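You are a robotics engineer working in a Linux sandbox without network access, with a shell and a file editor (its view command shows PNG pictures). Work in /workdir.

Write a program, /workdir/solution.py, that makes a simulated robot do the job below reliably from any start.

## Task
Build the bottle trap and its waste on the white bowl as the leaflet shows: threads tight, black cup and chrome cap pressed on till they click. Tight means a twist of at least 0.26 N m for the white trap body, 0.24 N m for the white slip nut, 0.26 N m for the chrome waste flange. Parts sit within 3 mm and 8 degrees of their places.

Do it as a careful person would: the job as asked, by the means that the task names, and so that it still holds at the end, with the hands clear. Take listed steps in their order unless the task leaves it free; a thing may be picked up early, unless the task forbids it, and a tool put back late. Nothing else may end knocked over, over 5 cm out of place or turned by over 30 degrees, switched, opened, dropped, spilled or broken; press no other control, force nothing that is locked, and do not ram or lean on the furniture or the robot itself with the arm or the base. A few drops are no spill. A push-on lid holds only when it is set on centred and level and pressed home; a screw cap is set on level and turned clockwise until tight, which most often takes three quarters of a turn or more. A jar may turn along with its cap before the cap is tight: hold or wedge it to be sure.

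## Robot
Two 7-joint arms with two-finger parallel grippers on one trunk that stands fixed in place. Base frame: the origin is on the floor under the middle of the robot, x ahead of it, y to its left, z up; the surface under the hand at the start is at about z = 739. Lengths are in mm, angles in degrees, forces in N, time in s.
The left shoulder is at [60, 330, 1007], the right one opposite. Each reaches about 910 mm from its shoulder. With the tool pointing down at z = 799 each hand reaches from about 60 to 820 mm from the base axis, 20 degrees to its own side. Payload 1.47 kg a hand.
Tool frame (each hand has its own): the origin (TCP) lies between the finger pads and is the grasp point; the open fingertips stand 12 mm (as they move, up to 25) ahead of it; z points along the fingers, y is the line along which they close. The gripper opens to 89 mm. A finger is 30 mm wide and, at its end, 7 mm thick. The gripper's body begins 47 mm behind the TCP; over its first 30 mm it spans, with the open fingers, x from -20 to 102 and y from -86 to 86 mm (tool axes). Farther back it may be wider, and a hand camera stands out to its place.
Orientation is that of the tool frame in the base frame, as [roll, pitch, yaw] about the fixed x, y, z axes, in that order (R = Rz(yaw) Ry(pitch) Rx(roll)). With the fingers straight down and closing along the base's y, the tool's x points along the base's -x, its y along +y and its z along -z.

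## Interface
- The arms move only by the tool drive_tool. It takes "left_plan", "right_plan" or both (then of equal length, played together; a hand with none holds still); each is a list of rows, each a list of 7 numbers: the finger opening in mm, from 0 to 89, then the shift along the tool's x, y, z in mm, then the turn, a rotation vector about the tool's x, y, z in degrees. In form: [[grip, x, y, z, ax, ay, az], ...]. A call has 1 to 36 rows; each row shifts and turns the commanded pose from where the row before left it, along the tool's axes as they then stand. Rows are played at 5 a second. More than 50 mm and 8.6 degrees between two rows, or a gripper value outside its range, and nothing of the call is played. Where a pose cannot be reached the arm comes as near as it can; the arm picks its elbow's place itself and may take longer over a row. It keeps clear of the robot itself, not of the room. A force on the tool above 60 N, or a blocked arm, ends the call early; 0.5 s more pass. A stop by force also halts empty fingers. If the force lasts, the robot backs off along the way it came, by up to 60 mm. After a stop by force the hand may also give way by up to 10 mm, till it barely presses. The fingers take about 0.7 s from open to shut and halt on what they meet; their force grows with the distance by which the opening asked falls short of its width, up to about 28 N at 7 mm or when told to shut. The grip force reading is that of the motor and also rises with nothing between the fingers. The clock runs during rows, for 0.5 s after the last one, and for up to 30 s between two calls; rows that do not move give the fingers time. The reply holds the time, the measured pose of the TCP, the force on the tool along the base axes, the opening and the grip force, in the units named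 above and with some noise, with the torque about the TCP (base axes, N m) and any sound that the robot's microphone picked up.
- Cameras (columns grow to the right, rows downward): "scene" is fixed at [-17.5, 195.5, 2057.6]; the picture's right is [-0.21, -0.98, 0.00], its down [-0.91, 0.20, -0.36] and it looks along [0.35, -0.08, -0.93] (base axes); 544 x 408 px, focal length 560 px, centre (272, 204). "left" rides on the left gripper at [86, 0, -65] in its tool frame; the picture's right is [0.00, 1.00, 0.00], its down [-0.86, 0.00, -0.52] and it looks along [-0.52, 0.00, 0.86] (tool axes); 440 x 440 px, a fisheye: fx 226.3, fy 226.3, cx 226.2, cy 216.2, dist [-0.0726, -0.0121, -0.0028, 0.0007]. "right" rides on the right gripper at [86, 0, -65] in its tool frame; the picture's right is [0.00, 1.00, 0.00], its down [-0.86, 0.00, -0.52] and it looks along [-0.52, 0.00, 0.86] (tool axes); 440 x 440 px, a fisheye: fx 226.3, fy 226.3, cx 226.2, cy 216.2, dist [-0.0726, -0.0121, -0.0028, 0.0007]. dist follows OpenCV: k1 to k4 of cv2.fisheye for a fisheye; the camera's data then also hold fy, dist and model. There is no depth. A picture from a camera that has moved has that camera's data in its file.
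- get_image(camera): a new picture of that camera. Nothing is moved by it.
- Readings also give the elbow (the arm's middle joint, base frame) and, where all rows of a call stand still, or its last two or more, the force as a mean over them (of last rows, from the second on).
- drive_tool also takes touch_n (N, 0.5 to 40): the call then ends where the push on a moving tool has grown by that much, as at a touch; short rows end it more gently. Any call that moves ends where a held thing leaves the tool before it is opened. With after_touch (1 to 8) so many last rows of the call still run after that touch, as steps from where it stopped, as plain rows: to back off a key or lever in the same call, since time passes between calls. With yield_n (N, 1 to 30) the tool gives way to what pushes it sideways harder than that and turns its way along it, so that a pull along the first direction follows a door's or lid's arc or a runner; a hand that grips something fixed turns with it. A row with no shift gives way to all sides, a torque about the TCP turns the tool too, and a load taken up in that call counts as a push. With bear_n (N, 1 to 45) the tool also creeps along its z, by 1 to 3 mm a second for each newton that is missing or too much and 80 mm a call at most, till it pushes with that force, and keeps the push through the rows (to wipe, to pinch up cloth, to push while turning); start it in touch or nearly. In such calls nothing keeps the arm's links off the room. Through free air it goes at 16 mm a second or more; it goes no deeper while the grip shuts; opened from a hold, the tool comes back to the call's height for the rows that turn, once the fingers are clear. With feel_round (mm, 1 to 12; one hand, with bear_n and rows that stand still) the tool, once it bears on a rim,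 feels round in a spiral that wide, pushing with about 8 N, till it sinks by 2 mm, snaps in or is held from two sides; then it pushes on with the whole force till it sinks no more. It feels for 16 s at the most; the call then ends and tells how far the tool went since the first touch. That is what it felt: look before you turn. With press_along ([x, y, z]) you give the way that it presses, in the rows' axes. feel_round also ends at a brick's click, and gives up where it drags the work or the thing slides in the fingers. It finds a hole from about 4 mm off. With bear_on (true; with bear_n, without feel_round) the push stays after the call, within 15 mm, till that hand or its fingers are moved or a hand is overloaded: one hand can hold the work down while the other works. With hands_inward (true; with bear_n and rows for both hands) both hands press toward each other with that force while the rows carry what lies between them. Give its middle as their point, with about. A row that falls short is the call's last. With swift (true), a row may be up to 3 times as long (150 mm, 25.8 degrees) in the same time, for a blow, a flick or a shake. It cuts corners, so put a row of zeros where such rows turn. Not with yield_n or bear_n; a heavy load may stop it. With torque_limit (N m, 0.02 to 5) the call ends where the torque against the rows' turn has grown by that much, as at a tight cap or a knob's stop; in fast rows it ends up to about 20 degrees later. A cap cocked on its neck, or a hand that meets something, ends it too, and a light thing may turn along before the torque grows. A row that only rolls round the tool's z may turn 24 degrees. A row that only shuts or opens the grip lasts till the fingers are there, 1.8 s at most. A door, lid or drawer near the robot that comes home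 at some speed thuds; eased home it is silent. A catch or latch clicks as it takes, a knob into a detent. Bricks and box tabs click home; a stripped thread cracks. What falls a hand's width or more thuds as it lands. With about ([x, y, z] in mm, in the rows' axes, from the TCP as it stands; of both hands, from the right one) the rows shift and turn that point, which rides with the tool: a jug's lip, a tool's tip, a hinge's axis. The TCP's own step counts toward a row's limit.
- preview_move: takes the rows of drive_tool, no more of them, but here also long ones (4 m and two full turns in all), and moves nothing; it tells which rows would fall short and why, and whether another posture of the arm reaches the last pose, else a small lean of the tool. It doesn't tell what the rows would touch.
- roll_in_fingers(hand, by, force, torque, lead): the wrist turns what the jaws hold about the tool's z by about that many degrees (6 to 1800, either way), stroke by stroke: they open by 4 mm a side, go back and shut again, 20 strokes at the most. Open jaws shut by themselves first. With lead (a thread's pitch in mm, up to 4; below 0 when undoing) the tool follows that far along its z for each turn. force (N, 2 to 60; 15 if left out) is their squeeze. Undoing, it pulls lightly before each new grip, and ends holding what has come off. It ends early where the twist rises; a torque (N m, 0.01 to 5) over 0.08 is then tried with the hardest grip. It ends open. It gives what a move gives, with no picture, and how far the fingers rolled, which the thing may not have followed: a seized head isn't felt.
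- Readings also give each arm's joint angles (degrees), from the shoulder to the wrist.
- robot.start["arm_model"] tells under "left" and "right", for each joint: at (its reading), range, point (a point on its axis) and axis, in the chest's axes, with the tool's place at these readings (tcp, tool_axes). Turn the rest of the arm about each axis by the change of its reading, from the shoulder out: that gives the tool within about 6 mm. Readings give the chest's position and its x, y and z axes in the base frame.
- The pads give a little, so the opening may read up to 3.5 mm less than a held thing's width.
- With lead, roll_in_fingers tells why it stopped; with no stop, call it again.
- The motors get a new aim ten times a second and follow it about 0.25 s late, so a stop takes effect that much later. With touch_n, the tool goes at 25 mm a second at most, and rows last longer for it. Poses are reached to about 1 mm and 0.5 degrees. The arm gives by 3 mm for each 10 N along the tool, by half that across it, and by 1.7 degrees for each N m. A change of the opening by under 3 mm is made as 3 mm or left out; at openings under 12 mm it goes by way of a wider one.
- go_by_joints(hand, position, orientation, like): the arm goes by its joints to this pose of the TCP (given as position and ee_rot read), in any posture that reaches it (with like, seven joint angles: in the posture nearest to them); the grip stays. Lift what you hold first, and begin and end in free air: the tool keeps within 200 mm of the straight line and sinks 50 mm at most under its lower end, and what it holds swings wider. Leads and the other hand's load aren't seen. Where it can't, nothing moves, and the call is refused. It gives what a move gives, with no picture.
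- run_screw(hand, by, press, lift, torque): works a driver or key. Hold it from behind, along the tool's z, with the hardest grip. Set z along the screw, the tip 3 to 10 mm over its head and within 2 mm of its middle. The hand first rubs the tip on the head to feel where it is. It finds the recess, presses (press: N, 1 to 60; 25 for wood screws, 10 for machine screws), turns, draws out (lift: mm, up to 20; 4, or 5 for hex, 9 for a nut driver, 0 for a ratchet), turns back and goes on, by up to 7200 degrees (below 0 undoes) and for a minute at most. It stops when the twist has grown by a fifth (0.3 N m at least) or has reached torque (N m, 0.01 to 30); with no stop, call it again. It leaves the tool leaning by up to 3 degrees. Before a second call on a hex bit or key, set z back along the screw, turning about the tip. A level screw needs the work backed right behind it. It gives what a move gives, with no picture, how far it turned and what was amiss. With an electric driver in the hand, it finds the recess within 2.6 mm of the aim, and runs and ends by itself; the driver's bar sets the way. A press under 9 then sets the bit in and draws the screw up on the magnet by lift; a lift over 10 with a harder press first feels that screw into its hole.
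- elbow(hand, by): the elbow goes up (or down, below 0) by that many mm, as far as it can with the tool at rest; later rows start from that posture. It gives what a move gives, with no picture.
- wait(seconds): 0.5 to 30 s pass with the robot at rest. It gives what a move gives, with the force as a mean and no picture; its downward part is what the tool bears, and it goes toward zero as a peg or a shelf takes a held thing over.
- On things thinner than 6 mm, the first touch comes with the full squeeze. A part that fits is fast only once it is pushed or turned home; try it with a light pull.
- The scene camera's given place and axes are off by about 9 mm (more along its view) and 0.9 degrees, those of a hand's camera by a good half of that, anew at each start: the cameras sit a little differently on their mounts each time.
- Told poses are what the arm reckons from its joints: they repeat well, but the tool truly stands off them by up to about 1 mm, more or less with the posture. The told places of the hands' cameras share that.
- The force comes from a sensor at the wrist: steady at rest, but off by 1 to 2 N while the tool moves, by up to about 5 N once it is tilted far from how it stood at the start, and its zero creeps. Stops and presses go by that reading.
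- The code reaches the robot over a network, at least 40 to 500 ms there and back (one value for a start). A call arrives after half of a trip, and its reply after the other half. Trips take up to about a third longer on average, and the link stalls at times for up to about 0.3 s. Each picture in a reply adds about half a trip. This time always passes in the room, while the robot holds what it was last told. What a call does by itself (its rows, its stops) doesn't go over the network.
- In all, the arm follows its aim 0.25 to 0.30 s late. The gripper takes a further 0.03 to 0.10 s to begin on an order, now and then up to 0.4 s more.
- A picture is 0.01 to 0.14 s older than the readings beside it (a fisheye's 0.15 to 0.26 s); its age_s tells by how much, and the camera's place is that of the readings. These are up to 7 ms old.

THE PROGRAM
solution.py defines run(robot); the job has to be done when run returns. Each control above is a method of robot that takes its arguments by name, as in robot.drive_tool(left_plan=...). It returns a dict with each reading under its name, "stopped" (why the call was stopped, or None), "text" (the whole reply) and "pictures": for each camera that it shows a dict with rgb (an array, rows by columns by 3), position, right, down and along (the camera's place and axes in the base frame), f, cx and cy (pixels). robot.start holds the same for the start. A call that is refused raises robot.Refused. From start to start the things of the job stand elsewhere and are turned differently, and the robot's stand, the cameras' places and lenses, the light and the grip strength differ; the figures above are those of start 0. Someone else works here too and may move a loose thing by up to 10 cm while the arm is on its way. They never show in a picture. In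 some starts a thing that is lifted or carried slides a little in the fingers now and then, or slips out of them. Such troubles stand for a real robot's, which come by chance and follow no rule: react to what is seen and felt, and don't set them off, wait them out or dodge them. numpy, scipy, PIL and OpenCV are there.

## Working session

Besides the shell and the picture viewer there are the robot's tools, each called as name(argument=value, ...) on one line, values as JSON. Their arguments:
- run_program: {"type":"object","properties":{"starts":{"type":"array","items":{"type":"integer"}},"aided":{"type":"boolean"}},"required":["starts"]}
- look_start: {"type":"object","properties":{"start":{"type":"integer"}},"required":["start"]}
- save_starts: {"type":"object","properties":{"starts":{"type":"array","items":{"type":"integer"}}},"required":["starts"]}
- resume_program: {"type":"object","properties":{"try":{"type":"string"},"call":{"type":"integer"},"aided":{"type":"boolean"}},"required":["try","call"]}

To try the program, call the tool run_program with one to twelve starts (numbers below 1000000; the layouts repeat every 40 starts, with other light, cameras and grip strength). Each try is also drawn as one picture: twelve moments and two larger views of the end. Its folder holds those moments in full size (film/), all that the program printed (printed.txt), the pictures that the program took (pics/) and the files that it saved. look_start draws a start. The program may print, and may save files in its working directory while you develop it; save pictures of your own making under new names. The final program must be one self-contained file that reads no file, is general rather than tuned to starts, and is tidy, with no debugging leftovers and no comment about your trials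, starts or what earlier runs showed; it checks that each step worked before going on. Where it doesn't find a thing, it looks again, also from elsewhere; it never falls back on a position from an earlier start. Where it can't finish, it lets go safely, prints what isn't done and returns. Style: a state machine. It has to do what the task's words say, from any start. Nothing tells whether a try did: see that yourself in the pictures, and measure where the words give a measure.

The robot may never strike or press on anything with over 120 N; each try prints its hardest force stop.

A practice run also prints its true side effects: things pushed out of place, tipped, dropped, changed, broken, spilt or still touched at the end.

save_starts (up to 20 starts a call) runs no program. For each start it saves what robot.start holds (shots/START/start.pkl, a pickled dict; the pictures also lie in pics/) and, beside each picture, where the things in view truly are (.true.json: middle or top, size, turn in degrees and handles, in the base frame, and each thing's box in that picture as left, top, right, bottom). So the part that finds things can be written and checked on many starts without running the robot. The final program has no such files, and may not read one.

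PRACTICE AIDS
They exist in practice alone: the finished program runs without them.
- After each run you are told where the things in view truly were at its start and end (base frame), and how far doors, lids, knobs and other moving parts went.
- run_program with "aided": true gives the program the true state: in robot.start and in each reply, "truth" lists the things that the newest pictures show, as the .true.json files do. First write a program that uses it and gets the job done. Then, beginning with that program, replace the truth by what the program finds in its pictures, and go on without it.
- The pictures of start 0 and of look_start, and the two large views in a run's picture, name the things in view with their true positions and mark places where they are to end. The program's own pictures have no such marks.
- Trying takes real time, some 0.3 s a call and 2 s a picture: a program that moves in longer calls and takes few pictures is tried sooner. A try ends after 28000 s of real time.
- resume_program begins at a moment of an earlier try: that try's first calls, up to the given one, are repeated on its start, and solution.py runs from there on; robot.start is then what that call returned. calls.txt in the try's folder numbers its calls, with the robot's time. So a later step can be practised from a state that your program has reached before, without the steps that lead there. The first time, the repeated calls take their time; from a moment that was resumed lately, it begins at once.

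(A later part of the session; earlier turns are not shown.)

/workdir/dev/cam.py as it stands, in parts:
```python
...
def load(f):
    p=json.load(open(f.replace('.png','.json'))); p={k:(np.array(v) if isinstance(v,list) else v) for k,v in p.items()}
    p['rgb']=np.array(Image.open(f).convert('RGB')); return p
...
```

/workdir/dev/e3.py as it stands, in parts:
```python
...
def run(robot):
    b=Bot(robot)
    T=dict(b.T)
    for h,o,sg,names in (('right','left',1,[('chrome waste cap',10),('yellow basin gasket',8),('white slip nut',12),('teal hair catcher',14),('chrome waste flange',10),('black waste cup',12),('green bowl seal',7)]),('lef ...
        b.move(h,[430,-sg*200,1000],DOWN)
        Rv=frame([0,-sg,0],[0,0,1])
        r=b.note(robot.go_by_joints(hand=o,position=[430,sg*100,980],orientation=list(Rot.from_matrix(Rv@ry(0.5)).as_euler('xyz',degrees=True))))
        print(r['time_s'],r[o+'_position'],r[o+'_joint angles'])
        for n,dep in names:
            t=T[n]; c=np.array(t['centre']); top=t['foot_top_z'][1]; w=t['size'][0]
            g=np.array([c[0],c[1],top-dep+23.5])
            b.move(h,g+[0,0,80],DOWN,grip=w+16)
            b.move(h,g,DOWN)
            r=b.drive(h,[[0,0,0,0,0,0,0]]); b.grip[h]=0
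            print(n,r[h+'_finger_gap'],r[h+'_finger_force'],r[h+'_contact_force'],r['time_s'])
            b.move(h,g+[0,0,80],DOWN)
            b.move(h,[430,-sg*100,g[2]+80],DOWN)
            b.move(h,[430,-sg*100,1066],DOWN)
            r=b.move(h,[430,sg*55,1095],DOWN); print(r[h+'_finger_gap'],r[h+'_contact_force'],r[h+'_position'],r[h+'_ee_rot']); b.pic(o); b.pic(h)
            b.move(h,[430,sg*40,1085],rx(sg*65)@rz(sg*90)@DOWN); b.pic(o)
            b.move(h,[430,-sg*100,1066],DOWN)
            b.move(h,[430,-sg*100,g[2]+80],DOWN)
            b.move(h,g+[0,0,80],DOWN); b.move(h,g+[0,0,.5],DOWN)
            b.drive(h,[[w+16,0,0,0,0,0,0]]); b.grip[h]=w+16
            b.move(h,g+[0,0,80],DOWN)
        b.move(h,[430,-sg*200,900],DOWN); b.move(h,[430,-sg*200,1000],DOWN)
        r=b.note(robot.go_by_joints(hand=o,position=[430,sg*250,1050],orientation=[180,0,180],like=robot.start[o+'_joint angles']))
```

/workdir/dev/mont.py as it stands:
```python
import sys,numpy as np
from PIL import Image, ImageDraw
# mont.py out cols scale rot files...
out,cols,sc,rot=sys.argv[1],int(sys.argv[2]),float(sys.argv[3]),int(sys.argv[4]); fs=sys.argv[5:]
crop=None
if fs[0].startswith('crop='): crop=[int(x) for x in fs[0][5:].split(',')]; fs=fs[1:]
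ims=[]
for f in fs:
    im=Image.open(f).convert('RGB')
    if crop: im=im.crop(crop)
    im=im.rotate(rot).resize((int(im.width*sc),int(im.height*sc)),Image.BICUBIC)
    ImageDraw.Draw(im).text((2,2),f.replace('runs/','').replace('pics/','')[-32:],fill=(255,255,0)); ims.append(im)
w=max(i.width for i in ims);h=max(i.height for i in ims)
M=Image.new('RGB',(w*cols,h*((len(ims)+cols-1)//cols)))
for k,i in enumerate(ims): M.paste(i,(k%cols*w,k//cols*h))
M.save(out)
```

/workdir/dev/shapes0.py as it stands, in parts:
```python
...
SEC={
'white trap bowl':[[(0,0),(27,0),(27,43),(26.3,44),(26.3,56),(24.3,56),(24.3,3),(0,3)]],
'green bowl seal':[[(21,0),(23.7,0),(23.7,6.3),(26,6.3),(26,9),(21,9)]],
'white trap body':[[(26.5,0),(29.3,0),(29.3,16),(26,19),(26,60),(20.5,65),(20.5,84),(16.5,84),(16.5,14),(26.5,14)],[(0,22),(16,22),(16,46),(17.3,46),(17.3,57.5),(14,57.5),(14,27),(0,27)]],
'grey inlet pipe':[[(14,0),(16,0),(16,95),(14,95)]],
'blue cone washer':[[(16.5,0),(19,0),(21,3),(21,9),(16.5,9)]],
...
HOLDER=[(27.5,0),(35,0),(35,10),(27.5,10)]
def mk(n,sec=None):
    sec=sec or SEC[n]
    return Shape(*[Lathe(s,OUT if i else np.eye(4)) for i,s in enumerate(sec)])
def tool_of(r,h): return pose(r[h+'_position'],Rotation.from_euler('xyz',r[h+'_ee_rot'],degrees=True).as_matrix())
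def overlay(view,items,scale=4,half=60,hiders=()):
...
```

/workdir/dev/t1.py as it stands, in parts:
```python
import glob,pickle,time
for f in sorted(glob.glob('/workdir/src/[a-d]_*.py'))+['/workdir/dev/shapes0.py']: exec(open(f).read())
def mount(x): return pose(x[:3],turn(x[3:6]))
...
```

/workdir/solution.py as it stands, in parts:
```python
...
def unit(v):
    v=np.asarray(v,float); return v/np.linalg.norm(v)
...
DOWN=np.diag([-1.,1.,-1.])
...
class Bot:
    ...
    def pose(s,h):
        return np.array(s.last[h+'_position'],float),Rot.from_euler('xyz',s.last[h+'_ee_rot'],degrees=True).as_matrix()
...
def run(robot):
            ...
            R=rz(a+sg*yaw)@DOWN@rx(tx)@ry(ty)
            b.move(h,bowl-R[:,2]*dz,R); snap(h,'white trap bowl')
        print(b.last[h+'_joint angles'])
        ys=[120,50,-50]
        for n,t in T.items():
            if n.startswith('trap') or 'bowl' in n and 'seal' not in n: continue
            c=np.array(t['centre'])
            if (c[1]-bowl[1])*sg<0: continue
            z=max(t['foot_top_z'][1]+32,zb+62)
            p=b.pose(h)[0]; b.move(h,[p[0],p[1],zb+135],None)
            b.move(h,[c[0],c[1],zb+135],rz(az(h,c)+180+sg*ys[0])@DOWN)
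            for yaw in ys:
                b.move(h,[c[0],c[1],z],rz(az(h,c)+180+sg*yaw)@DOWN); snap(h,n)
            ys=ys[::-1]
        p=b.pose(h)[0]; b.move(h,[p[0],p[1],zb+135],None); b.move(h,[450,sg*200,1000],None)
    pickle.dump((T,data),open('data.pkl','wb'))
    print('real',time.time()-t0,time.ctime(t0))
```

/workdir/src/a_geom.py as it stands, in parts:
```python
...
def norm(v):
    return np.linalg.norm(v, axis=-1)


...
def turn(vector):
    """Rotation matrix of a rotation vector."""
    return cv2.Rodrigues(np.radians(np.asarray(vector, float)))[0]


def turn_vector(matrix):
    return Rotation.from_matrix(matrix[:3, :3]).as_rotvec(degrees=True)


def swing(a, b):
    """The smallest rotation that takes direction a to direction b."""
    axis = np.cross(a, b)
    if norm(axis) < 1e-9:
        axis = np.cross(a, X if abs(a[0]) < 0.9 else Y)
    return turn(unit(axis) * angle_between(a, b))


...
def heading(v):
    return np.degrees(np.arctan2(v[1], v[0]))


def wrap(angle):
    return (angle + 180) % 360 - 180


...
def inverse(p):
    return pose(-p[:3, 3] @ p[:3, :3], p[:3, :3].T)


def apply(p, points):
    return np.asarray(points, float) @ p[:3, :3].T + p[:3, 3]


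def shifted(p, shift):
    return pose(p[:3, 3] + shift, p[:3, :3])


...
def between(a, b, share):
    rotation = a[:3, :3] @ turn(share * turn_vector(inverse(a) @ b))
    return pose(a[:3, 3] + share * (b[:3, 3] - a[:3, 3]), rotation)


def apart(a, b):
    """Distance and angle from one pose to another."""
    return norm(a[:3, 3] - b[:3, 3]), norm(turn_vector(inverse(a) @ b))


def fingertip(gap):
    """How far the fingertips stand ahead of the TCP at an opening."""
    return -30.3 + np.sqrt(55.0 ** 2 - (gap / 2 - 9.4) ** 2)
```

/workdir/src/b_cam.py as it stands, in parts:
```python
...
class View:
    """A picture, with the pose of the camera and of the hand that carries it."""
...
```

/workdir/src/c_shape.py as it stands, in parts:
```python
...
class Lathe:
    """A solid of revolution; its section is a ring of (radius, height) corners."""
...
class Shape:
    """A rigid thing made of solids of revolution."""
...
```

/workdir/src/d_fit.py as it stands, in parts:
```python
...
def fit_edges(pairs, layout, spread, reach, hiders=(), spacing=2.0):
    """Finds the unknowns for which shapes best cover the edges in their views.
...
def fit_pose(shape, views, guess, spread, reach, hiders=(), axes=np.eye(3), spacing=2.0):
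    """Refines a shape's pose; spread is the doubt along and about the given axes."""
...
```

View /workdir/dev/v.png

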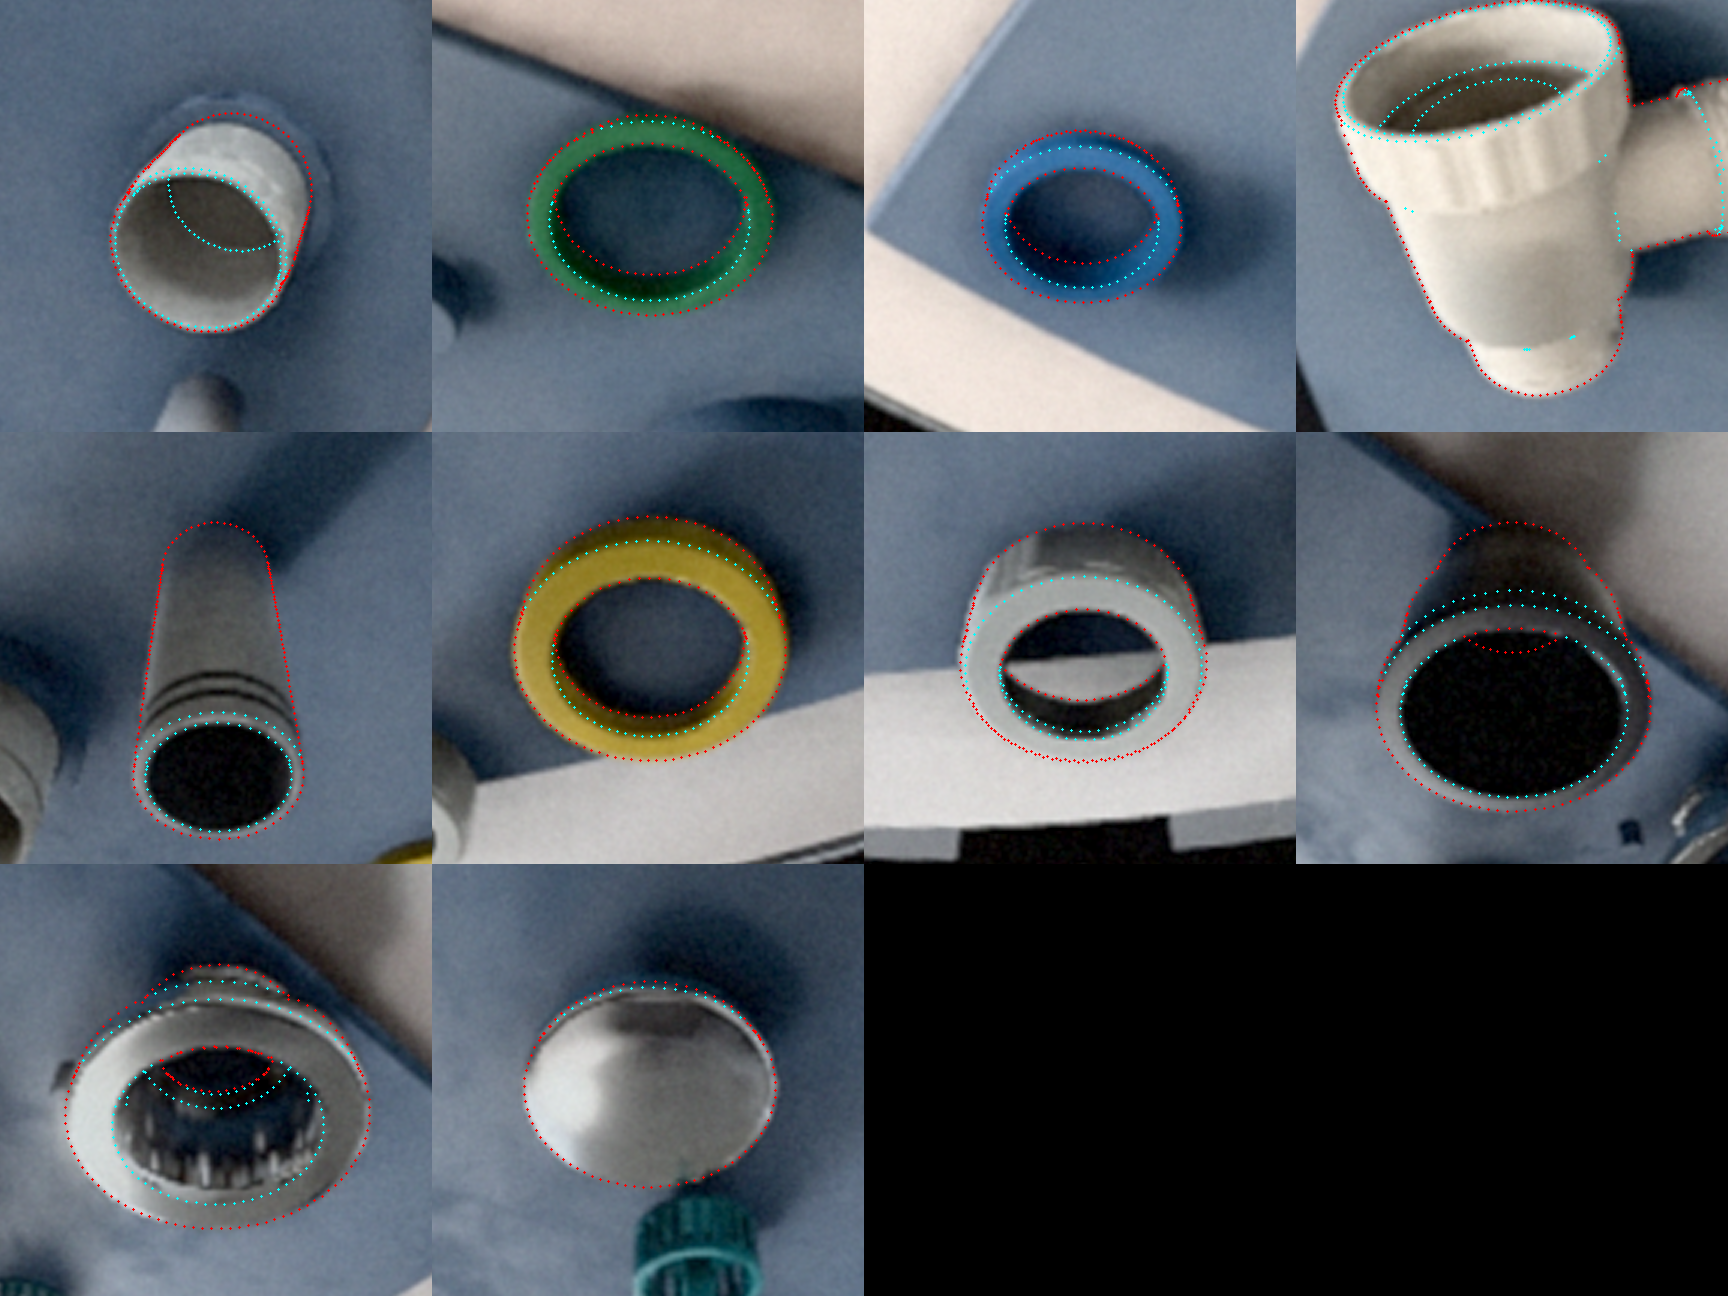

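```bash
cd /workdir/src; cat > f_arm.py <<'E'
# -------------------------------------------------------------------- arms

class Setback(Exception):
    """A step didn't work out."""


class Link:
    """The robot's controls, with their latest readings."""

    def __init__(self, robot):
        self.robot, self.readings = robot, robot.start

    def call(self, control, **arguments):
        try:
            reply = getattr(self.robot, control)(**arguments)
        except self.robot.Refused as refusal:
            raise Setback(f"{control} was refused: {refusal}") from refusal
        if "left_position" in reply:
            self.readings = reply
        return reply


class Kinematics:
    """An arm's joints, for postures with the elbow up."""

    def __init__(self, model, chest):
        self.rest = np.array(model["at"])
        self.low, self.high = np.array(model["range"]).T
        self.points = apply(chest, model["point"])
        self.axes = unit(model["axis"]) @ chest[:3, :3].T
        axes = Rotation.from_matrix(np.transpose(model["tool_axes"])).as_matrix()
        self.tool = chest @ pose(model["tcp"], axes)
        self.shoulder = self.points[0]

    def forward(self, joints):
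        """The tool's pose, and each joint's place and axis."""
        rotation, shift, points, axes = np.eye(3), np.zeros(3), [], []
        for point, axis, angle in zip(self.points, self.axes, joints - self.rest):
            points.append(rotation @ point + shift)
            axes.append(rotation @ axis)
            rotation = rotation @ turn(axis * angle)
            shift = points[-1] - rotation @ point
        return pose(shift, rotation) @ self.tool, np.array(points), np.array(axes)

    def solve(self, target, seed=None):
        """Joint angles for a pose with room to spare, or None."""
        wrist = apply(target, -247 * Z) - self.shoulder
        if norm(wrist) > 725:
            return None
        if seed is None:
            sense = np.sign(self.axes[0, 2])
            seed = [sense * heading(wrist), 20, 0, 90, 0, 70, -sense * wrap(heading(target[:3, 0]) - heading(wrist))]
        joints, free = np.array(seed, float), [0, 1, 3, 4, 5, 6]
        for _ in range(40):
            tool, points, axes = self.forward(joints)
            error = np.r_[(target[:3, 3] - tool[:3, 3]) / 5, turn_vector(target @ inverse(tool))]
            if norm(error) < 0.05:
                joints[[4, 6]] = wrap(joints[[4, 6]])
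                room = np.minimum(joints - self.low, self.high - joints).min()
                return joints if room > 12 and norm(points[5] - self.shoulder) < 638 else None
            slopes = np.hstack([np.cross(axes, tool[:3, 3] - points) * np.radians(1) / 5, axes])[free]
            step = np.linalg.solve(slopes @ slopes.T + 1e-3 * np.eye(6), slopes @ error)
            joints[free] += step * min(1, 25 / np.abs(step).max())
            joints[3] = min(joints[3], 150)
        return None


class Arm:
    """One arm: its readings, the pose that it was last told, and its camera."""

    def __init__(self, link, name):
        self.link, self.name = link, name
        start = link.robot.start
        chest = pose(start["chest position"], np.transpose(start["chest axes"]))
        self.kinematics = Kinematics(start["arm_model"][name], chest)
        self.aim, self.grip = self.tool, 89.0
        self.mount = np.eye(4)

    def read(self, what):
        return np.array(self.link.readings[f"{self.name}_{what}"], float)

    @property
    def tool(self):
        return pose(self.read("position"), Rotation.from_euler("xyz", self.read("ee_rot"), degrees=True).as_matrix())

    @property
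    def gap(self):
        return float(self.read("finger_gap"))

    def play(self, poses, **options):
        """Plays one row for each pose; returns the reply that ended it."""
        for first in range(0, len(poses), 36):
            rows = []
            for target in poses[first:first + 36]:
                step = inverse(self.aim) @ target
                rows.append([float(v) for v in (self.grip, *step[:3, 3], *turn_vector(step))])
                self.aim = target
            reply = self.link.call("drive_tool", **{f"{self.name}_plan": rows}, **options)
            if reply["stopped"] or "bear_n" in options or "out of reach" in reply["text"]:
                self.aim = self.tool
                break
        return reply

    def path(self, targets, step, twist):
        poses, start = [], self.aim
        for target in targets:
            distance, angle = apart(start, target)
            count = int(max(distance / step, angle / twist)) + 1
            poses += [between(start, target, (i + 1) / count) for i in range(count)]
            start = target
        return poses

    def move(self, *targets, step=45.0, twist=8.4, rest=0, **options):
        return self.play(self.path(targets, step, twist) + [targets[-1]] * rest, **options)

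    def set_grip(self, opening):
        self.grip = float(np.clip(opening, 0, 89))
        return self.play([self.aim])

    def swing_to(self, target, joints):
        angles = Rotation.from_matrix(target[:3, :3]).as_euler("xyz", degrees=True)
        reply = self.link.call("go_by_joints", hand=self.name, position=target[:3, 3].tolist(),
                               orientation=angles.tolist(), like=joints.tolist())
        self.aim = target
        return reply

    def look(self):
        picture = self.link.call("get_image", camera=self.name)["pictures"][self.name]
        return View(picture, self.tool, self.gap, self.mount)


E
cd ../dev; python3 - <<'E'
s=open('shapes0.py').read()
a=s.index("SEC={"); b=s.index("HOLDER=")
s=s[:a]+"""SEC={
'white trap bowl':[[(0,0),(27.2,0),(27.1,43),(25.8,56),(24.3,56),(24.1,3),(0,3)]],
'green bowl seal':[[(21.1,0),(22.7,0),(23.7,6.7),(25.9,6.9),(26,9),(21.2,9)]],
'white trap body':[[(27.6,0),(29.3,0),(29.6,15.3),(26.4,19),(26,58.6),(20.9,64.7),(20.7,84),(17.2,84),(16.5,14),(26.3,14)],[(0,22),(16.3,22),(16.3,45),(17.6,45),(17.6,57.3),(14.4,57.3),(14,27),(0,27)]],
'grey inlet pipe':[[(14,0),(16.1,0),(16,95),(13.7,95)]],
'blue cone washer':[[(16.7,0),(19.4,0),(20.8,3),(20.9,9),(16.1,9)]],
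'white slip nut':[[(22.4,0),(24.6,0),(24.8,18.3),(23.6,20),(16.6,20),(17.1,16.7),(21.7,16.7)]],
'black waste cup':[[(17.2,0),(19.5,0),(19.7,12),(23.9,18.5),(24.2,41.3),(26,41.5),(25.9,46),(21.4,46),(20.5,18),(17,15)]],
'yellow basin gasket':[[(26.5,0),(28.9,0),(28.9,11),(20.9,11),(20.7,4.5),(26.5,4.5)]],
'chrome waste flange':[[(14,0),(18.8,0),(19.5,24.5),(28.5,24.5),(28.9,31),(19.8,32),(17.7,28.7),(17.3,3.7),(13.5,3.5)]],
'teal hair catcher':[[(0,0),(16.6,0),(16.8,20),(14.4,20),(14.8,3),(4,3),(3.8,44),(0,44)]],
'chrome waste cap':[[(4.5,0),(8.3,0),(8.3,11.5),(25.3,11.8),(25.8,15.3),(15,18),(0,19),(0,10),(4.5,10)]],
}
"""+s[b:]
open('shapes0.py','w').write(s)
E
cat > x0.py <<'E'
import pickle,os,time
STD=('time_s','left_','right_','chest','left joints','right joints')
class Rec:
    def __init__(s,robot,start):
        s.r=robot; s.Refused=robot.Refused; s.start=dict(robot.start); s.T={}; s.verbose=False
        if 'arm_model' not in s.start: s.start['arm_model']=pickle.load(open(f'/workdir/shots/{start%40}/start.pkl','rb'))['arm_model']
        for t in robot.start.get('truth') or []: s.T[t['name']]=t
    def __getattr__(s,k):
        def f(**kw):
            r=getattr(s.r,k)(**kw)
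            for t in r.get('truth') or []: s.T[t['name']]=t
            ex=[l[:260] for l in r['text'].split('\n') if not l.startswith(STD) and l!='taken']
            if ex: print('  #',s.r._n,k,ex)
            return r
        return f
def rep(a,tag=''):
    print(a.link.robot.r._n,tag,a.read('position'),'yaw %.1f'%heading(a.tool[:3,0]),'F',a.read('contact_force'),'T',a.read('wrist_torque'),'gap',a.gap,a.read('finger_force'))
def ori(a,p,yaw,lean=0): return turn(Z*(heading(np.asarray(p)-a.kinematics.shoulder)+180+yaw))@DOWN@turn(Y*lean)
def jump(a,P):
    q=a.kinematics.solve(P); assert q is not None
    a.swing_to(P,q)
def park(a):
    p=[330,420 if a.name=='left' else -420,1080]; jump(a,pose(p,ori(a,p,0)))
SH={n:mk(n) for n in SEC}; hold=Shape(Lathe(HOLDER))
def calib(a,c):
    top=c+Z*56; vs=[]
    jump(a,pose(top+Z*130,ori(a,top,-90)))
    for yaw,dz,tx,ty in ((-90,60,0,0),(-45,110,15,0),(0,60,0,20),(40,90,-15,-10),(90,60,0,0)):
        R=ori(a,top,yaw)@turn(X*tx)@turn(Y*ty); a.move(pose(top-R[:,2]*dz,R),rest=2); vs.append(a.look())
    mt=lambda x:pose(x[:3],turn(x[3:6]))
    x,sc=fit_edges([(v,SH['white trap bowl']) for v in vs],lambda x:[inverse(v.told@mt(x))@pose(c+x[6:]) for v in vs],[4,4,4,.6,.6,.6,5,5,5],14,[(hold,pose(c))])
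    print('calib',a.name,x,sc); a.mount=mt(x); a.base=c+x[6:]
    a.move(shifted(a.aim,Z*80))
def locate(a,n,yaw=0):
    T=a.link.robot.T; sh=SH[n]
    c=np.array(T[n]['centre']); jump(a,pose([c[0],c[1],a.base[2]+170],ori(a,c,yaw-50))); a.play([a.aim]); vs=[a.look()]
    t=T[n]; c=np.array(t['centre'])
    a.move(pose([c[0],c[1],max(t['foot_top_z'][1]+40,a.base[2]+65)],ori(a,c,yaw)),rest=2); vs.append(a.look())
    if 'body' in n:
        cands=[]
        for sd in (1,-1):
            R=turn(Z*t['yaw'])@turn(Y*10)@turn(X*95*sd)
            cands.append(fit_pose(sh,vs,pose(c-R@[14,0,42],R),[3,3,3,5,5,5],8))
        P,sc=max(cands,key=lambda c:c[1])
    else: P,sc=fit_pose(sh,vs,pose([c[0],c[1],a.base[2]]),[2,2,.3,.01,.01,.01],4)
    print('locate',n,P[:3,3],round(sc,2)); return P
def pick(a,n,zc,width,grip,yaw=0):
    P=locate(a,n,yaw)
    G=pose(P[:3,3]+Z*(zc+fingertip(width)),a.aim[:3,:3])
    a.set_grip(width+14); a.move(G,step=20,rest=1); a.set_grip(grip); rep(a,'grasp')
    a.H=inverse(a.tool)@P
    a.move(shifted(G,Z*130),step=30)
def inhand(a,n,v=None):
    v=v or a.look()
    P,sc=fit_pose(SH[n],[v],a.tool@a.H,[2,.5,1,.3,2,.3],4,axes=a.tool[:3,:3])
    H=inverse(a.tool)@P; print('inhand',n,a.H[:3,3],'->',H[:3,3],turn_vector(H@inverse(a.H)),round(sc,2)); return H
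def above(a,z,yaw=0,lift=30):
    R=ori(a,a.base,yaw); S=pose(a.base+Z*z-R@a.H[:3,3],R)
    p=a.aim[:3,3]; a.move(pose([p[0],p[1],max(p[2],S[2,3]+lift)],a.aim[:3,:3]),shifted(S,Z*max(lift,p[2]-S[2,3])),shifted(S,Z*4),rest=2)
    return S
def probe(a,dz,n,fmax,tag=''):
    for i in range(n):
        a.move(shifted(a.aim,-Z*dz)); rep(a,tag+' z=%.1f'%((a.tool@a.H)[2,3]-a.base[2]))
        if a.read('contact_force')[2]>fmax: break
def dump(arms,name,**kw): pickle.dump(({h:{k:v for k,v in vars(a).items() if k not in('link','kinematics')} for h,a in arms.items()},kw),open(f'/workdir/dev/{name}.pkl','wb')); print('DUMP',name,arms['left'].link.robot.r._n)
def setup(robot,start,name=None):
    rec=Rec(robot,start); link=Link(rec); arms={h:Arm(link,h) for h in HANDS}; kw={}
    if name:
        st,kw=pickle.load(open(f'/workdir/dev/{name}.pkl','rb'))
        for h in HANDS: vars(arms[h]).update(st[h])
    return rec,arms,arms['left'],arms['right'],kw
def tru(rec,*ns):
    for n in ns: t=rec.T[n]; print('   true',n,t['centre'],t['yaw'],t['tilt'],t['foot_top_z'])
E
cat > e5.py <<'E'
def run(robot):
    rec,arms,L,R,_=setup(robot,4)
    c=np.array(rec.T['white trap bowl']['centre'])-Z*28
    park(L); calib(R,c); park(R); calib(L,c)
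    dump(arms,'s_cal')
    n='green bowl seal'; pick(L,n,3,52,49); 
    S=above(L,56); inhand(L,n); probe(L,1,14,4); L.look(); L.set_grip(62); L.move(shifted(L.aim,Z*30),rest=1); L.look(); tru(rec,n); L.move(shifted(L.aim,Z*80)); L.grip=89
    dump(arms,'s_seal')
    n='white trap body'; P=locate(L,n)
    a=P[:3,2]; y=unit(np.cross(a,Z)); up=np.cross(y,a)
    z=-up*np.cos(np.radians(40))-a*np.sin(np.radians(40)); x=np.cross(y,z)
    if x[2]<0: x,y=-x,-y
    Rg=np.column_stack([x,y,z]); G=pose(apply(P,Z*81)-z*(fingertip(41)-8),Rg)
    L.move(shifted(L.aim,Z*100)); L.set_grip(62)
    jump(L,shifted(G,Z*150)); L.move(shifted(G,-z*40),rest=2); L.look(); L.move(G,step=10); rep(L); L.set_grip(0); rep(L,'grasp'); L.H=inverse(L.tool)@P
    L.move(shifted(G,Z*200),step=30,rest=1); H=inhand(L,n)
    for yaw in range(0,360,15):
        S=pose(L.base+Z*58,turn(Z*yaw))@inverse(L.H); q=L.kinematics.solve(shifted(S,Z*80))
        if q is not None: print(yaw,q.round())
        if q is not None and abs(wrap(heading(S[:3,2])-10))<8: S0=S
    jump(L,shifted(S0,Z*80)); L.move(shifted(S0,Z*10),rest=2); L.H=inhand(L,n)
    W=L.aim@L.H; W=pose(L.base+Z*60,swing(W[:3,2],Z)@W[:3,:3]); L.move(W@inverse(L.H),rest=1); rep(L)
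    probe(L,1,16,5); L.look(); tru(rec,n,'green bowl seal')
    dump(arms,'s_body0')
    L.set_grip(62); L.move(shifted(L.aim,-L.aim[:3,2]*40),rest=1); L.look(); tru(rec,n,'green bowl seal')
    L.move(shifted(L.aim,Z*60)); top=L.base+Z*135
    jump(L,pose(top+Z*90,ori(L,top,150))); L.move(shifted(L.aim,-Z*50),rest=2); L.look();tru(rec,n)
    dump(arms,'s_body1')
E
cat > mk.sh <<'E'
cd /workdir; cat src/[a-d]_*.py src/f_arm.py dev/shapes0.py dev/x0.py dev/$1 > solution.py
E
sh mk.sh e5.py
```

```text
(no output)
```

run_program(starts=[4], aided=true)

```text
start 4: the program ran to its end; ended at 115 s after 90 calls; force stops 0; side effects: none; picture: runs/008_start4/film.png
truly, at the start (base frame, mm): green bowl seal middle [615.0, 60.0, 756.0], turned 135.0 degrees; grey inlet pipe middle [547.0, -109.0, 799.0], turned -69.0 degrees; blue cone washer middle [371.0, 266.0, 756.0], turned -57.0 degrees; yellow basin gasket middle [373.0, -126.0, 757.0], turned 146.0 degrees; teal hair catcher middle [392.0, -222.0, 773.0], turned -165.0 degrees; white trap body middle [543.0, 231.0, 776.0], turned -42.0 degrees; white slip nut middle [348.0, -42.0, 761.0], turned -105.0 degrees; black waste cup middle [568.0, -322.0, 774.0], turned 61.0 degrees; chrome waste flange middle [464.0, -309.0, 767.0], turned -160.0 degrees; chrome waste cap middle [493.0, -206.0, 761.0], turned 85.0 degrees; white trap bowl middle [532.0, -13.0, 779.0], turned -89.0 degrees; trap parts board middle [487.0, -13.0, 755.0], turned -89.0 degrees
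truly, at the end (base frame, mm): green bowl seal middle [617.0, 63.0, 756.0], turned 135.0 degrees; grey inlet pipe middle [547.0, -109.0, 799.0], turned -69.0 degrees; blue cone washer middle [371.0, 266.0, 756.0], turned -57.0 degrees; yellow basin gasket middle [373.0, -126.0, 757.0], turned 146.0 degrees; teal hair catcher middle [392.0, -222.0, 773.0], turned -165.0 degrees; white trap body middle [533.0, 1.0, 845.0], turned 89.0 degrees; white slip nut middle [348.0, -42.0, 761.0], turned -105.0 degrees; black waste cup middle [568.0, -322.0, 774.0], turned 61.0 degrees; chrome waste flange middle [464.0, -309.0, 767.0], turned -160.0 degrees; chrome waste cap middle [493.0, -206.0, 761.0], turned 85.0 degrees; white trap bowl middle [532.0, -13.0, 779.0], turned -89.0 degrees; trap parts board middle [487.0, -13.0, 755.0], turned -89.0 degrees; trap leaflet middle [787.0, -21.0, 875.0], turned -88.0 degrees
203.3 786. ] yaw 47.0 F [-0.1  0.4  0.2] T [-0.05 -0.01 -0.05] gap 61.9 0.1
65 grasp [499.3 203.6 786. ] yaw 47.0 F [0.  0.8 0.1] T [-0.06  0.   -0.04] gap 41.3 27.8
inhand white trap body [62.11  0.31 67.33] -> [57.95  0.71 72.  ] [ 0.02 -3.34  0.79] 0.73
0 [ 25.   6.   0. 121.  68.  43.  76.]
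15 [ 32.   2.   0. 127.  76.  26.  83.]
30 [ 40.   1.   0. 129.  85.   8.  89.]
60 [ 33.   1.   0. 129. -84.  10. -88.]
75 [ 41.   2.   0. 126. -75.  28. -82.]
90 [ 48.   6.   0. 120. -67.  45. -76.]
105 [ 52.  13.   0. 110. -59.  60. -70.]
120 [ 54.  22.   0.  96. -52.  75. -65.]
135 [ 55.  33.   0.  80. -46.  90. -61.]
150 [ 54.  46.   0.  57. -41. 106. -57.]
300 [ 18.  44.   0.  60.  42. 104.  58.]
315 [17. 32.  0. 81. 47. 88. 61.]
330 [18. 21.  0. 98. 53. 74. 66.]
345 [ 20.  13.   0. 111.  60.  59.  71.]
inhand white trap body [62.11  0.31 67.33] -> [58.32  1.08 72.11] [ 0.17 -3.43  1.29] 0.83
71  [519.8 -14.4 903.5] yaw -169.4 F [0.2 0.6 0.1] T [-0.08  0.05 -0.07] gap 41.3 27.4
72  z=59.0 [519.9 -14.6 902.5] yaw -169.4 F [0.  0.7 0.1] T [-0.09  0.04 -0.08] gap 41.3 27.3
73  z=58.1 [520.  -14.4 901.6] yaw -169.4 F [ 0.1  0.7 -0.1] T [-0.08  0.03 -0.08] gap 41.3 27.9
74  z=57.0 [520.2 -14.5 900.5] yaw -169.3 F [0.  0.7 0.2] T [-0.08  0.04 -0.08] gap 41.3 27.4
75  z=55.8 [519.8 -14.3 899.3] yaw -169.4 F [ 0.1  0.7 -0.1] T [-0.08  0.03 -0.08] gap 41.3 27.5
76  z=54.6 [520.2 -14.5 898.1] yaw -169.4 F [0.2 0.8 0.1] T [-0.09  0.06 -0.09] gap 41.3 27.5
77  z=54.7 [520.2 -14.5 898.2] yaw -169.4 F [0.1 0.8 0.2] T [-0.08  0.06 -0.08] gap 41.3 27.5
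78  z=53.6 [520.1 -14.2 897.1] yaw -169.4 F [0.  0.8 0. ] T [-0.08  0.03 -0.09] gap 41.3 27.7
79  z=52.6 [520.  -14.4 896.1] yaw -169.4 F [0.  0.8 0. ] T [-0.07  0.04 -0.08] gap 41.3 27.3
80  z=52.0 [519.9 -14.2 895.6] yaw -169.5 F [-0.2  1.3  1.3] T [ 0.    0.1  -0.09] gap 41.3 28.1
81  z=52.0 [519.8 -14.2 895.6] yaw -169.5 F [-0.1  1.2  2.7] T [ 0.02  0.06 -0.09] gap 41.3 27.7
82  z=52.0 [519.8 -14.3 895.6] yaw -169.5 F [-0.3  1.5  4.1] T [ 0.07  0.12 -0.08] gap 41.3 27.9
83  z=51.9 [519.9 -14.5 895.5] yaw -169.6 F [-0.7  1.8  5.8] T [ 0.13  0.16 -0.08] gap 41.3 27.9
   true white trap body [531.0, 1.0, 845.0] 89.0 1 [803.0, 888.0]
   true green bowl seal [617.0, 63.0, 756.0] 135.0 0 [751.0, 760.0]
DUMP s_body0 84
   true white trap body [533.0, 1.0, 845.0] 89.0 0 [803.0, 887.0]
   true green bowl seal [617.0, 63.0, 756.0] 135.0 0 [751.0, 760.0]
   true white trap body [533.0, 1.0, 845.0] 89.0 0 [803.0, 887.0]
DUMP s_body1 91
```

```bash
cd /workdir; d=$(ls -d runs/* | tail -1); head -c -1900 $d/printed.txt | cut -c1-250;  ls $d/pics/*.png | xargs -n1 basename | tr '\n' ' '
```

```text
calib right [-0.21 -0.02  0.45 -0.48  0.07  0.46  0.05  0.3   1.27] 0.8696532556052278
calib left [ 3.79 -4.19  2.43  0.09 -0.08  0.25 -0.25  0.08  0.62] 0.8165275830294922
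DUMP s_cal 27
locate green bowl seal [614.2   59.85 751.03] 0.8
35 grasp [614.1  59.6 776.4] yaw -26.1 F [ 0.   0.1 -0.2] T [ 0.   -0.01 -0.01] gap 49.3 0.5
inhand green bowl seal [-0.07 -0.35 25.37] -> [ 3.76 -0.85 22.18] [-0.29  4.13  0.01] 0.52
39  z=59.7 [531.5 -13.  836.7] yaw -35.9 F [ 0.1  0.  -0.2] T [ 0.    0.01 -0.01] gap 48.6 0.0
40  z=57.7 [531.8 -12.9 834.7] yaw -35.9 F [-0.2  0.2 -0.2] T [-0.02 -0.04 -0.01] gap 48.6 0.1
41  z=56.7 [531.5 -12.9 833.7] yaw -35.9 F [-0.2  0.3  0.2] T [-0.04 -0.04 -0.01] gap 48.6 0.0
42  z=55.9 [531.5 -13.1 832.9] yaw -35.9 F [-0.2  0.  -0.2] T [ 0.   -0.04 -0.01] gap 48.6 0.1
43  z=54.8 [531.8 -13.  831.8] yaw -35.9 F [ 0.  -0.1  0.1] T [ 0.   -0.01 -0.01] gap 48.6 0.1
44  z=53.6 [531.4 -13.1 830.6] yaw -35.9 F [ 0.   0.1 -0.2] T [-0.01 -0.01  0.  ] gap 48.6 0.0
45  z=53.3 [531.8 -13.4 830.3] yaw -35.9 F [ 0.1 -0.1  0.7] T [ 0.02 -0.05 -0.01] gap 48.6 0.2
46  z=53.2 [531.7 -13.4 830.2] yaw -35.9 F [-0.4  0.1  2.2] T [ 0.07 -0.06  0.01] gap 49.3 0.1
47  z=53.1 [532.1 -13.2 830.1] yaw -35.9 F [-0.7  0.6  3.7] T [ 0.11 -0.09  0.02] gap 49.3 0.8
48  z=53.0 [531.9 -13.4 830. ] yaw -35.8 F [-1.   1.2  5.4] T [ 0.15 -0.1   0.03] gap 49.3 1.3
   true green bowl seal [617.0, 63.0, 756.0] 135.0 0 [751.0, 760.0]
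DUMP s_seal 53
locate white trap body [562.09 270.14 781.51] 0.82
64  [499.  203.3 786. ] yaw 47.0 F [-0.1  0.4  0.2] T [-0.05 -0.01 -0.05] gap 61.9 0.1
65 grasp [499.3 203.6 786. ] yaw 47.0 F [0.  0.8 0.1] T [-0.06  0.   -0.04] gap 41.3 27.8
inhand white trap body [62.11  0.31 67.33] -> [57.95  0.71 72.  ] [ 0.02 -3.34  0.79] 0.73
0 [ 25.   6.   0. 121.  68.  43.  76.]
15 [ 32.   2.   0. 127.  76.  26.  83.]
30 [ 40.   1.   0. 129.  85.   8.  89.]
60 [ 33.   1.   0. 129. -84.  10. -88.]
75 [ 41.   2.   0. 126. -75.  28. -82.]
90 [ 48.   6.   0. 120. -67.  45. -76.]
105 [ 52.  13.   0. 110. -59.  60. -70.]
120 [ 54.  22.   0.  96. -52.  75. -65.]
135 [ 55.  33.   0.  8
000_left.png 000_right.png 000_scene.png 005_right.png 007_right.png 010_right.png 012_right.png 015_right.png 021_left.png 023_left.png 026_left.png 028_left.png 031_left.png 036_left.png 038_left.png 045_left.png 058_left.png 062_left.png 067_left.png 069_left.png 075_left.png 080_left.png 084_left.png 100_left.png 103_left.png 109_left.png 
```

```bash
cd /workdir; d=runs/008_start4; python3 dev/mont.py dev/v.png 4 1.1 180 $d/pics/{038,045,075,080,084,100,103,109}_left.png
```

```text
(no output)
```

View /workdir/dev/v.png

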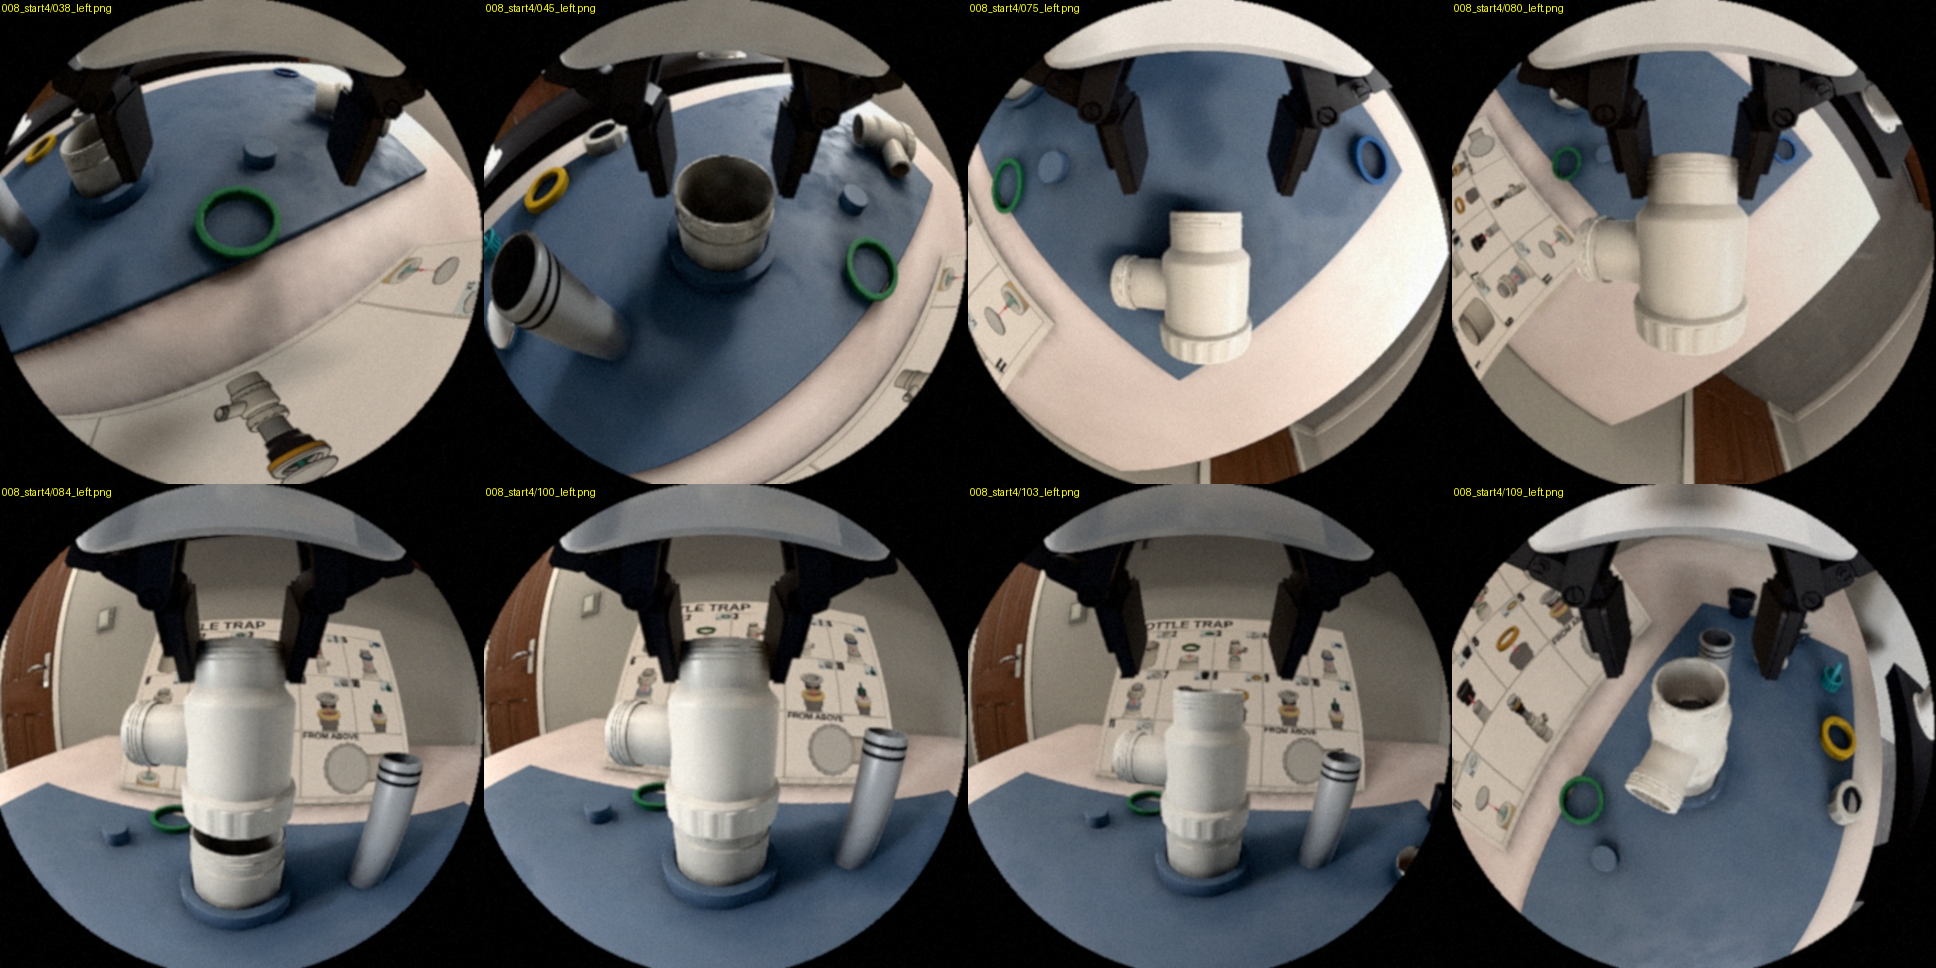

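```bash
cd /workdir/dev; sed -i 's/robot.r._n,tag/robot.r._n-1,tag/; s/link.robot.r._n)/link.robot.r._n-1)/' x0.py; cat > e6.py <<'E'
def run(robot):
    rec,arms,L,R,_=setup(robot,4,'s_cal')
    L.look()
    for a,n,w,gs in ((L,'green bowl seal',52,(48,46,44,40)),(L,'blue cone washer',42,(40,39,38,36)),(R,'yellow basin gasket',58,(55,53,50,46))):
      if a is R: park(L); R.look()
      for g in gs:
        P=locate(a,n,60)
        G=pose(P[:3,3]+Z*(2+fingertip(g)),a.aim[:3,:3])
        a.set_grip(w+14); a.move(G,step=20,rest=1); a.set_grip(g); a.play([a.aim]*2); s0=(a.gap,float(a.read('finger_force')))
        a.move(shifted(G,Z*20),step=5,rest=2); a.look(); t=rec.T[n]
        print(n,g,s0,a.gap,a.read('finger_force'),t['centre'],t['tilt'],t['size'])
        a.move(shifted(G,Z*1),step=10); a.set_grip(w+14); a.move(shifted(G,Z*120))
E
sh mk.sh e6.py
```

```text
(no output)
```

resume_program(try="008_start4", call=26, aided=true)

```text
start 4: the program crashed; ended at 104 s after 57 calls; force stops 0; side effects: none; picture: runs/009_start4/film.png
truly, at the start (base frame, mm): green bowl seal middle [615.0, 60.0, 756.0], turned 135.0 degrees; grey inlet pipe middle [547.0, -109.0, 799.0], turned -69.0 degrees; blue cone washer middle [371.0, 266.0, 756.0], turned -57.0 degrees; yellow basin gasket middle [373.0, -126.0, 757.0], turned 146.0 degrees; teal hair catcher middle [392.0, -222.0, 773.0], turned -165.0 degrees; white trap body middle [543.0, 231.0, 776.0], turned -42.0 degrees; white slip nut middle [348.0, -42.0, 761.0], turned -105.0 degrees; black waste cup middle [568.0, -322.0, 774.0], turned 61.0 degrees; chrome waste flange middle [464.0, -309.0, 767.0], turned -160.0 degrees; chrome waste cap middle [493.0, -206.0, 761.0], turned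 85.0 degrees; white trap bowl middle [532.0, -13.0, 779.0], turned -89.0 degrees; trap parts board middle [487.0, -13.0, 755.0], turned -89.0 degrees
truly, at the end (base frame, mm): green bowl seal middle [619.0, 52.0, 756.0], turned 135.0 degrees; grey inlet pipe middle [547.0, -109.0, 799.0], turned -69.0 degrees; blue cone washer middle [372.0, 266.0, 756.0], turned -57.0 degrees; yellow basin gasket middle [373.0, -126.0, 757.0], turned 146.0 degrees; teal hair catcher middle [392.0, -222.0, 773.0], turned -165.0 degrees; white trap body middle [544.0, 231.0, 776.0], turned -42.0 degrees; white slip nut middle [348.0, -42.0, 761.0], turned -105.0 degrees; black waste cup middle [568.0, -322.0, 774.0], turned 61.0 degrees; chrome waste flange middle [464.0, -309.0, 767.0], turned -160.0 degrees; chrome waste cap middle [493.0, -206.0, 761.0], turned 85.0 degrees; white trap bowl middle [532.0, -13.0, 779.0], turned -89.0 degrees; trap leaflet middle [787.0, -21.0, 875.0], turned -88.0 degrees; trap parts board middle [487.0, -13.0, 755.0], turned -89.0 degrees
locate green bowl seal [614.23  59.78 751.08] 0.84
green bowl seal 48 (48.3, 0.2) 47.9 0.0 [614.0, 60.0, 756.0] 0 [52.0, 52.0, 9.0]
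locate green bowl seal [614.19  59.73 751.42] 0.87
green bowl seal 46 (46.5, 0.3) 45.8 0.0 [614.0, 60.0, 756.0] 0 [52.0, 52.0, 9.0]
locate green bowl seal [619.21  51.27 751.27] 0.88
green bowl seal 44 (44.4, 0.6) 44.1 0.0 [619.0, 52.0, 756.0] 0 [52.0, 52.0, 9.0]
locate green bowl seal [618.98  51.79 751.3 ] 0.87
green bowl seal 40 (40.2, 1.2) 39.9 0.1 [619.0, 52.0, 756.0] 0 [52.0, 52.0, 9.0]
Traceback (most recent call last):
  File "solution.py", line 599, in run
    P=locate(a,n,60)
  File "solution.py", line 555, in locate
    c=np.array(T[n]['centre']); jump(a,pose([c[0],c[1],a.base[2]+170],ori(a,c,yaw-50))); a.play([a.aim]); vs=[a.look()]
                                ~~~~^^^^^^^^^^^^^^^^^^^^^^^^^^^^^^^^^^^^^^^^^^^^^^^^^^^
  File "solution.py", line 539, in jump
    q=a.kinematics.solve(P); assert q is not None
                                    ^^^^^^^^^^^^^
AssertionError
```

```bash
cd /workdir; d=$(ls -d runs/* | tail -1); python3 dev/mont.py dev/v.png 4 2.6 180 crop=146,190,306,330 $(ls $d/pics/*.png | grep -v 000_ | awk 'NR>1 && NR<=25 && NR%3==1 || NR>26 && NR%3==2')
```

```text
(no output)
```

View /workdir/dev/v.png

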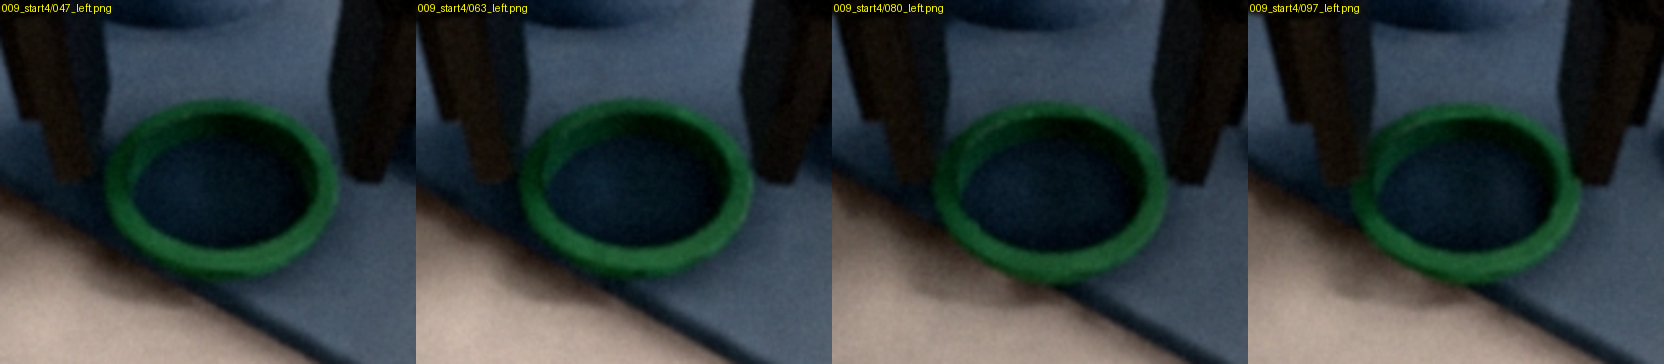

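```bash
cd /workdir/dev; sed -i 's/joints\[3\] = min(joints\[3\], 150)/joints[3] = max(joints[3], 35)/' ../src/f_arm.py; cat > e6.py <<'E'
def run(robot):
    rec,arms,L,R,_=setup(robot,4,'s_cal')
    L.look()
    for a,n,w,ri in ((L,'green bowl seal',52,21.1),(L,'blue cone washer',42,16.3)):
        P=locate(a,n,60)
        G=pose(P[:3,3]+Z*(2+fingertip(30)),a.aim[:3,:3])
        a.set_grip(w+14); a.move(G,step=20,rest=1)
        for g in range(w-4,18,-4):
            a.set_grip(g); s0=(a.gap,float(a.read('finger_force')))
            a.move(shifted(G,Z*3),step=1,rest=2); a.look(); t=rec.T[n]
            print(n,g,s0,a.gap,a.read('finger_force'),a.read('contact_force'),t['centre'],t['tilt'],t['size'])
            a.move(G)
        a.set_grip(w+14); a.move(shifted(G,Z*120))
        P=locate(a,n,60); Rr=a.aim[:3,:3]
        face=np.sqrt(ri**2-15.5**2); mid=(face+w/2)/2; op=w/2-face+(8 if w>50 else 2)
        G=pose(P[:3,3]+Z*(4.5+fingertip(14))+Rr[:,1]*mid,Rr)
        a.set_grip(op); a.move(shifted(G,Z*10),rest=1); a.move(G,step=1,touch_n=2); rep(a); a.look(); a.set_grip(0); rep(a,'grasp'); a.H=inverse(a.tool)@P
        a.move(shifted(G,Z*30),step=10,rest=1); inhand(a,n); tru(rec,n)
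        a.move(G,step=10); a.set_grip(op); a.move(shifted(G,Z*120))
E
sh mk.sh e6.py
```

```text
(no output)
```

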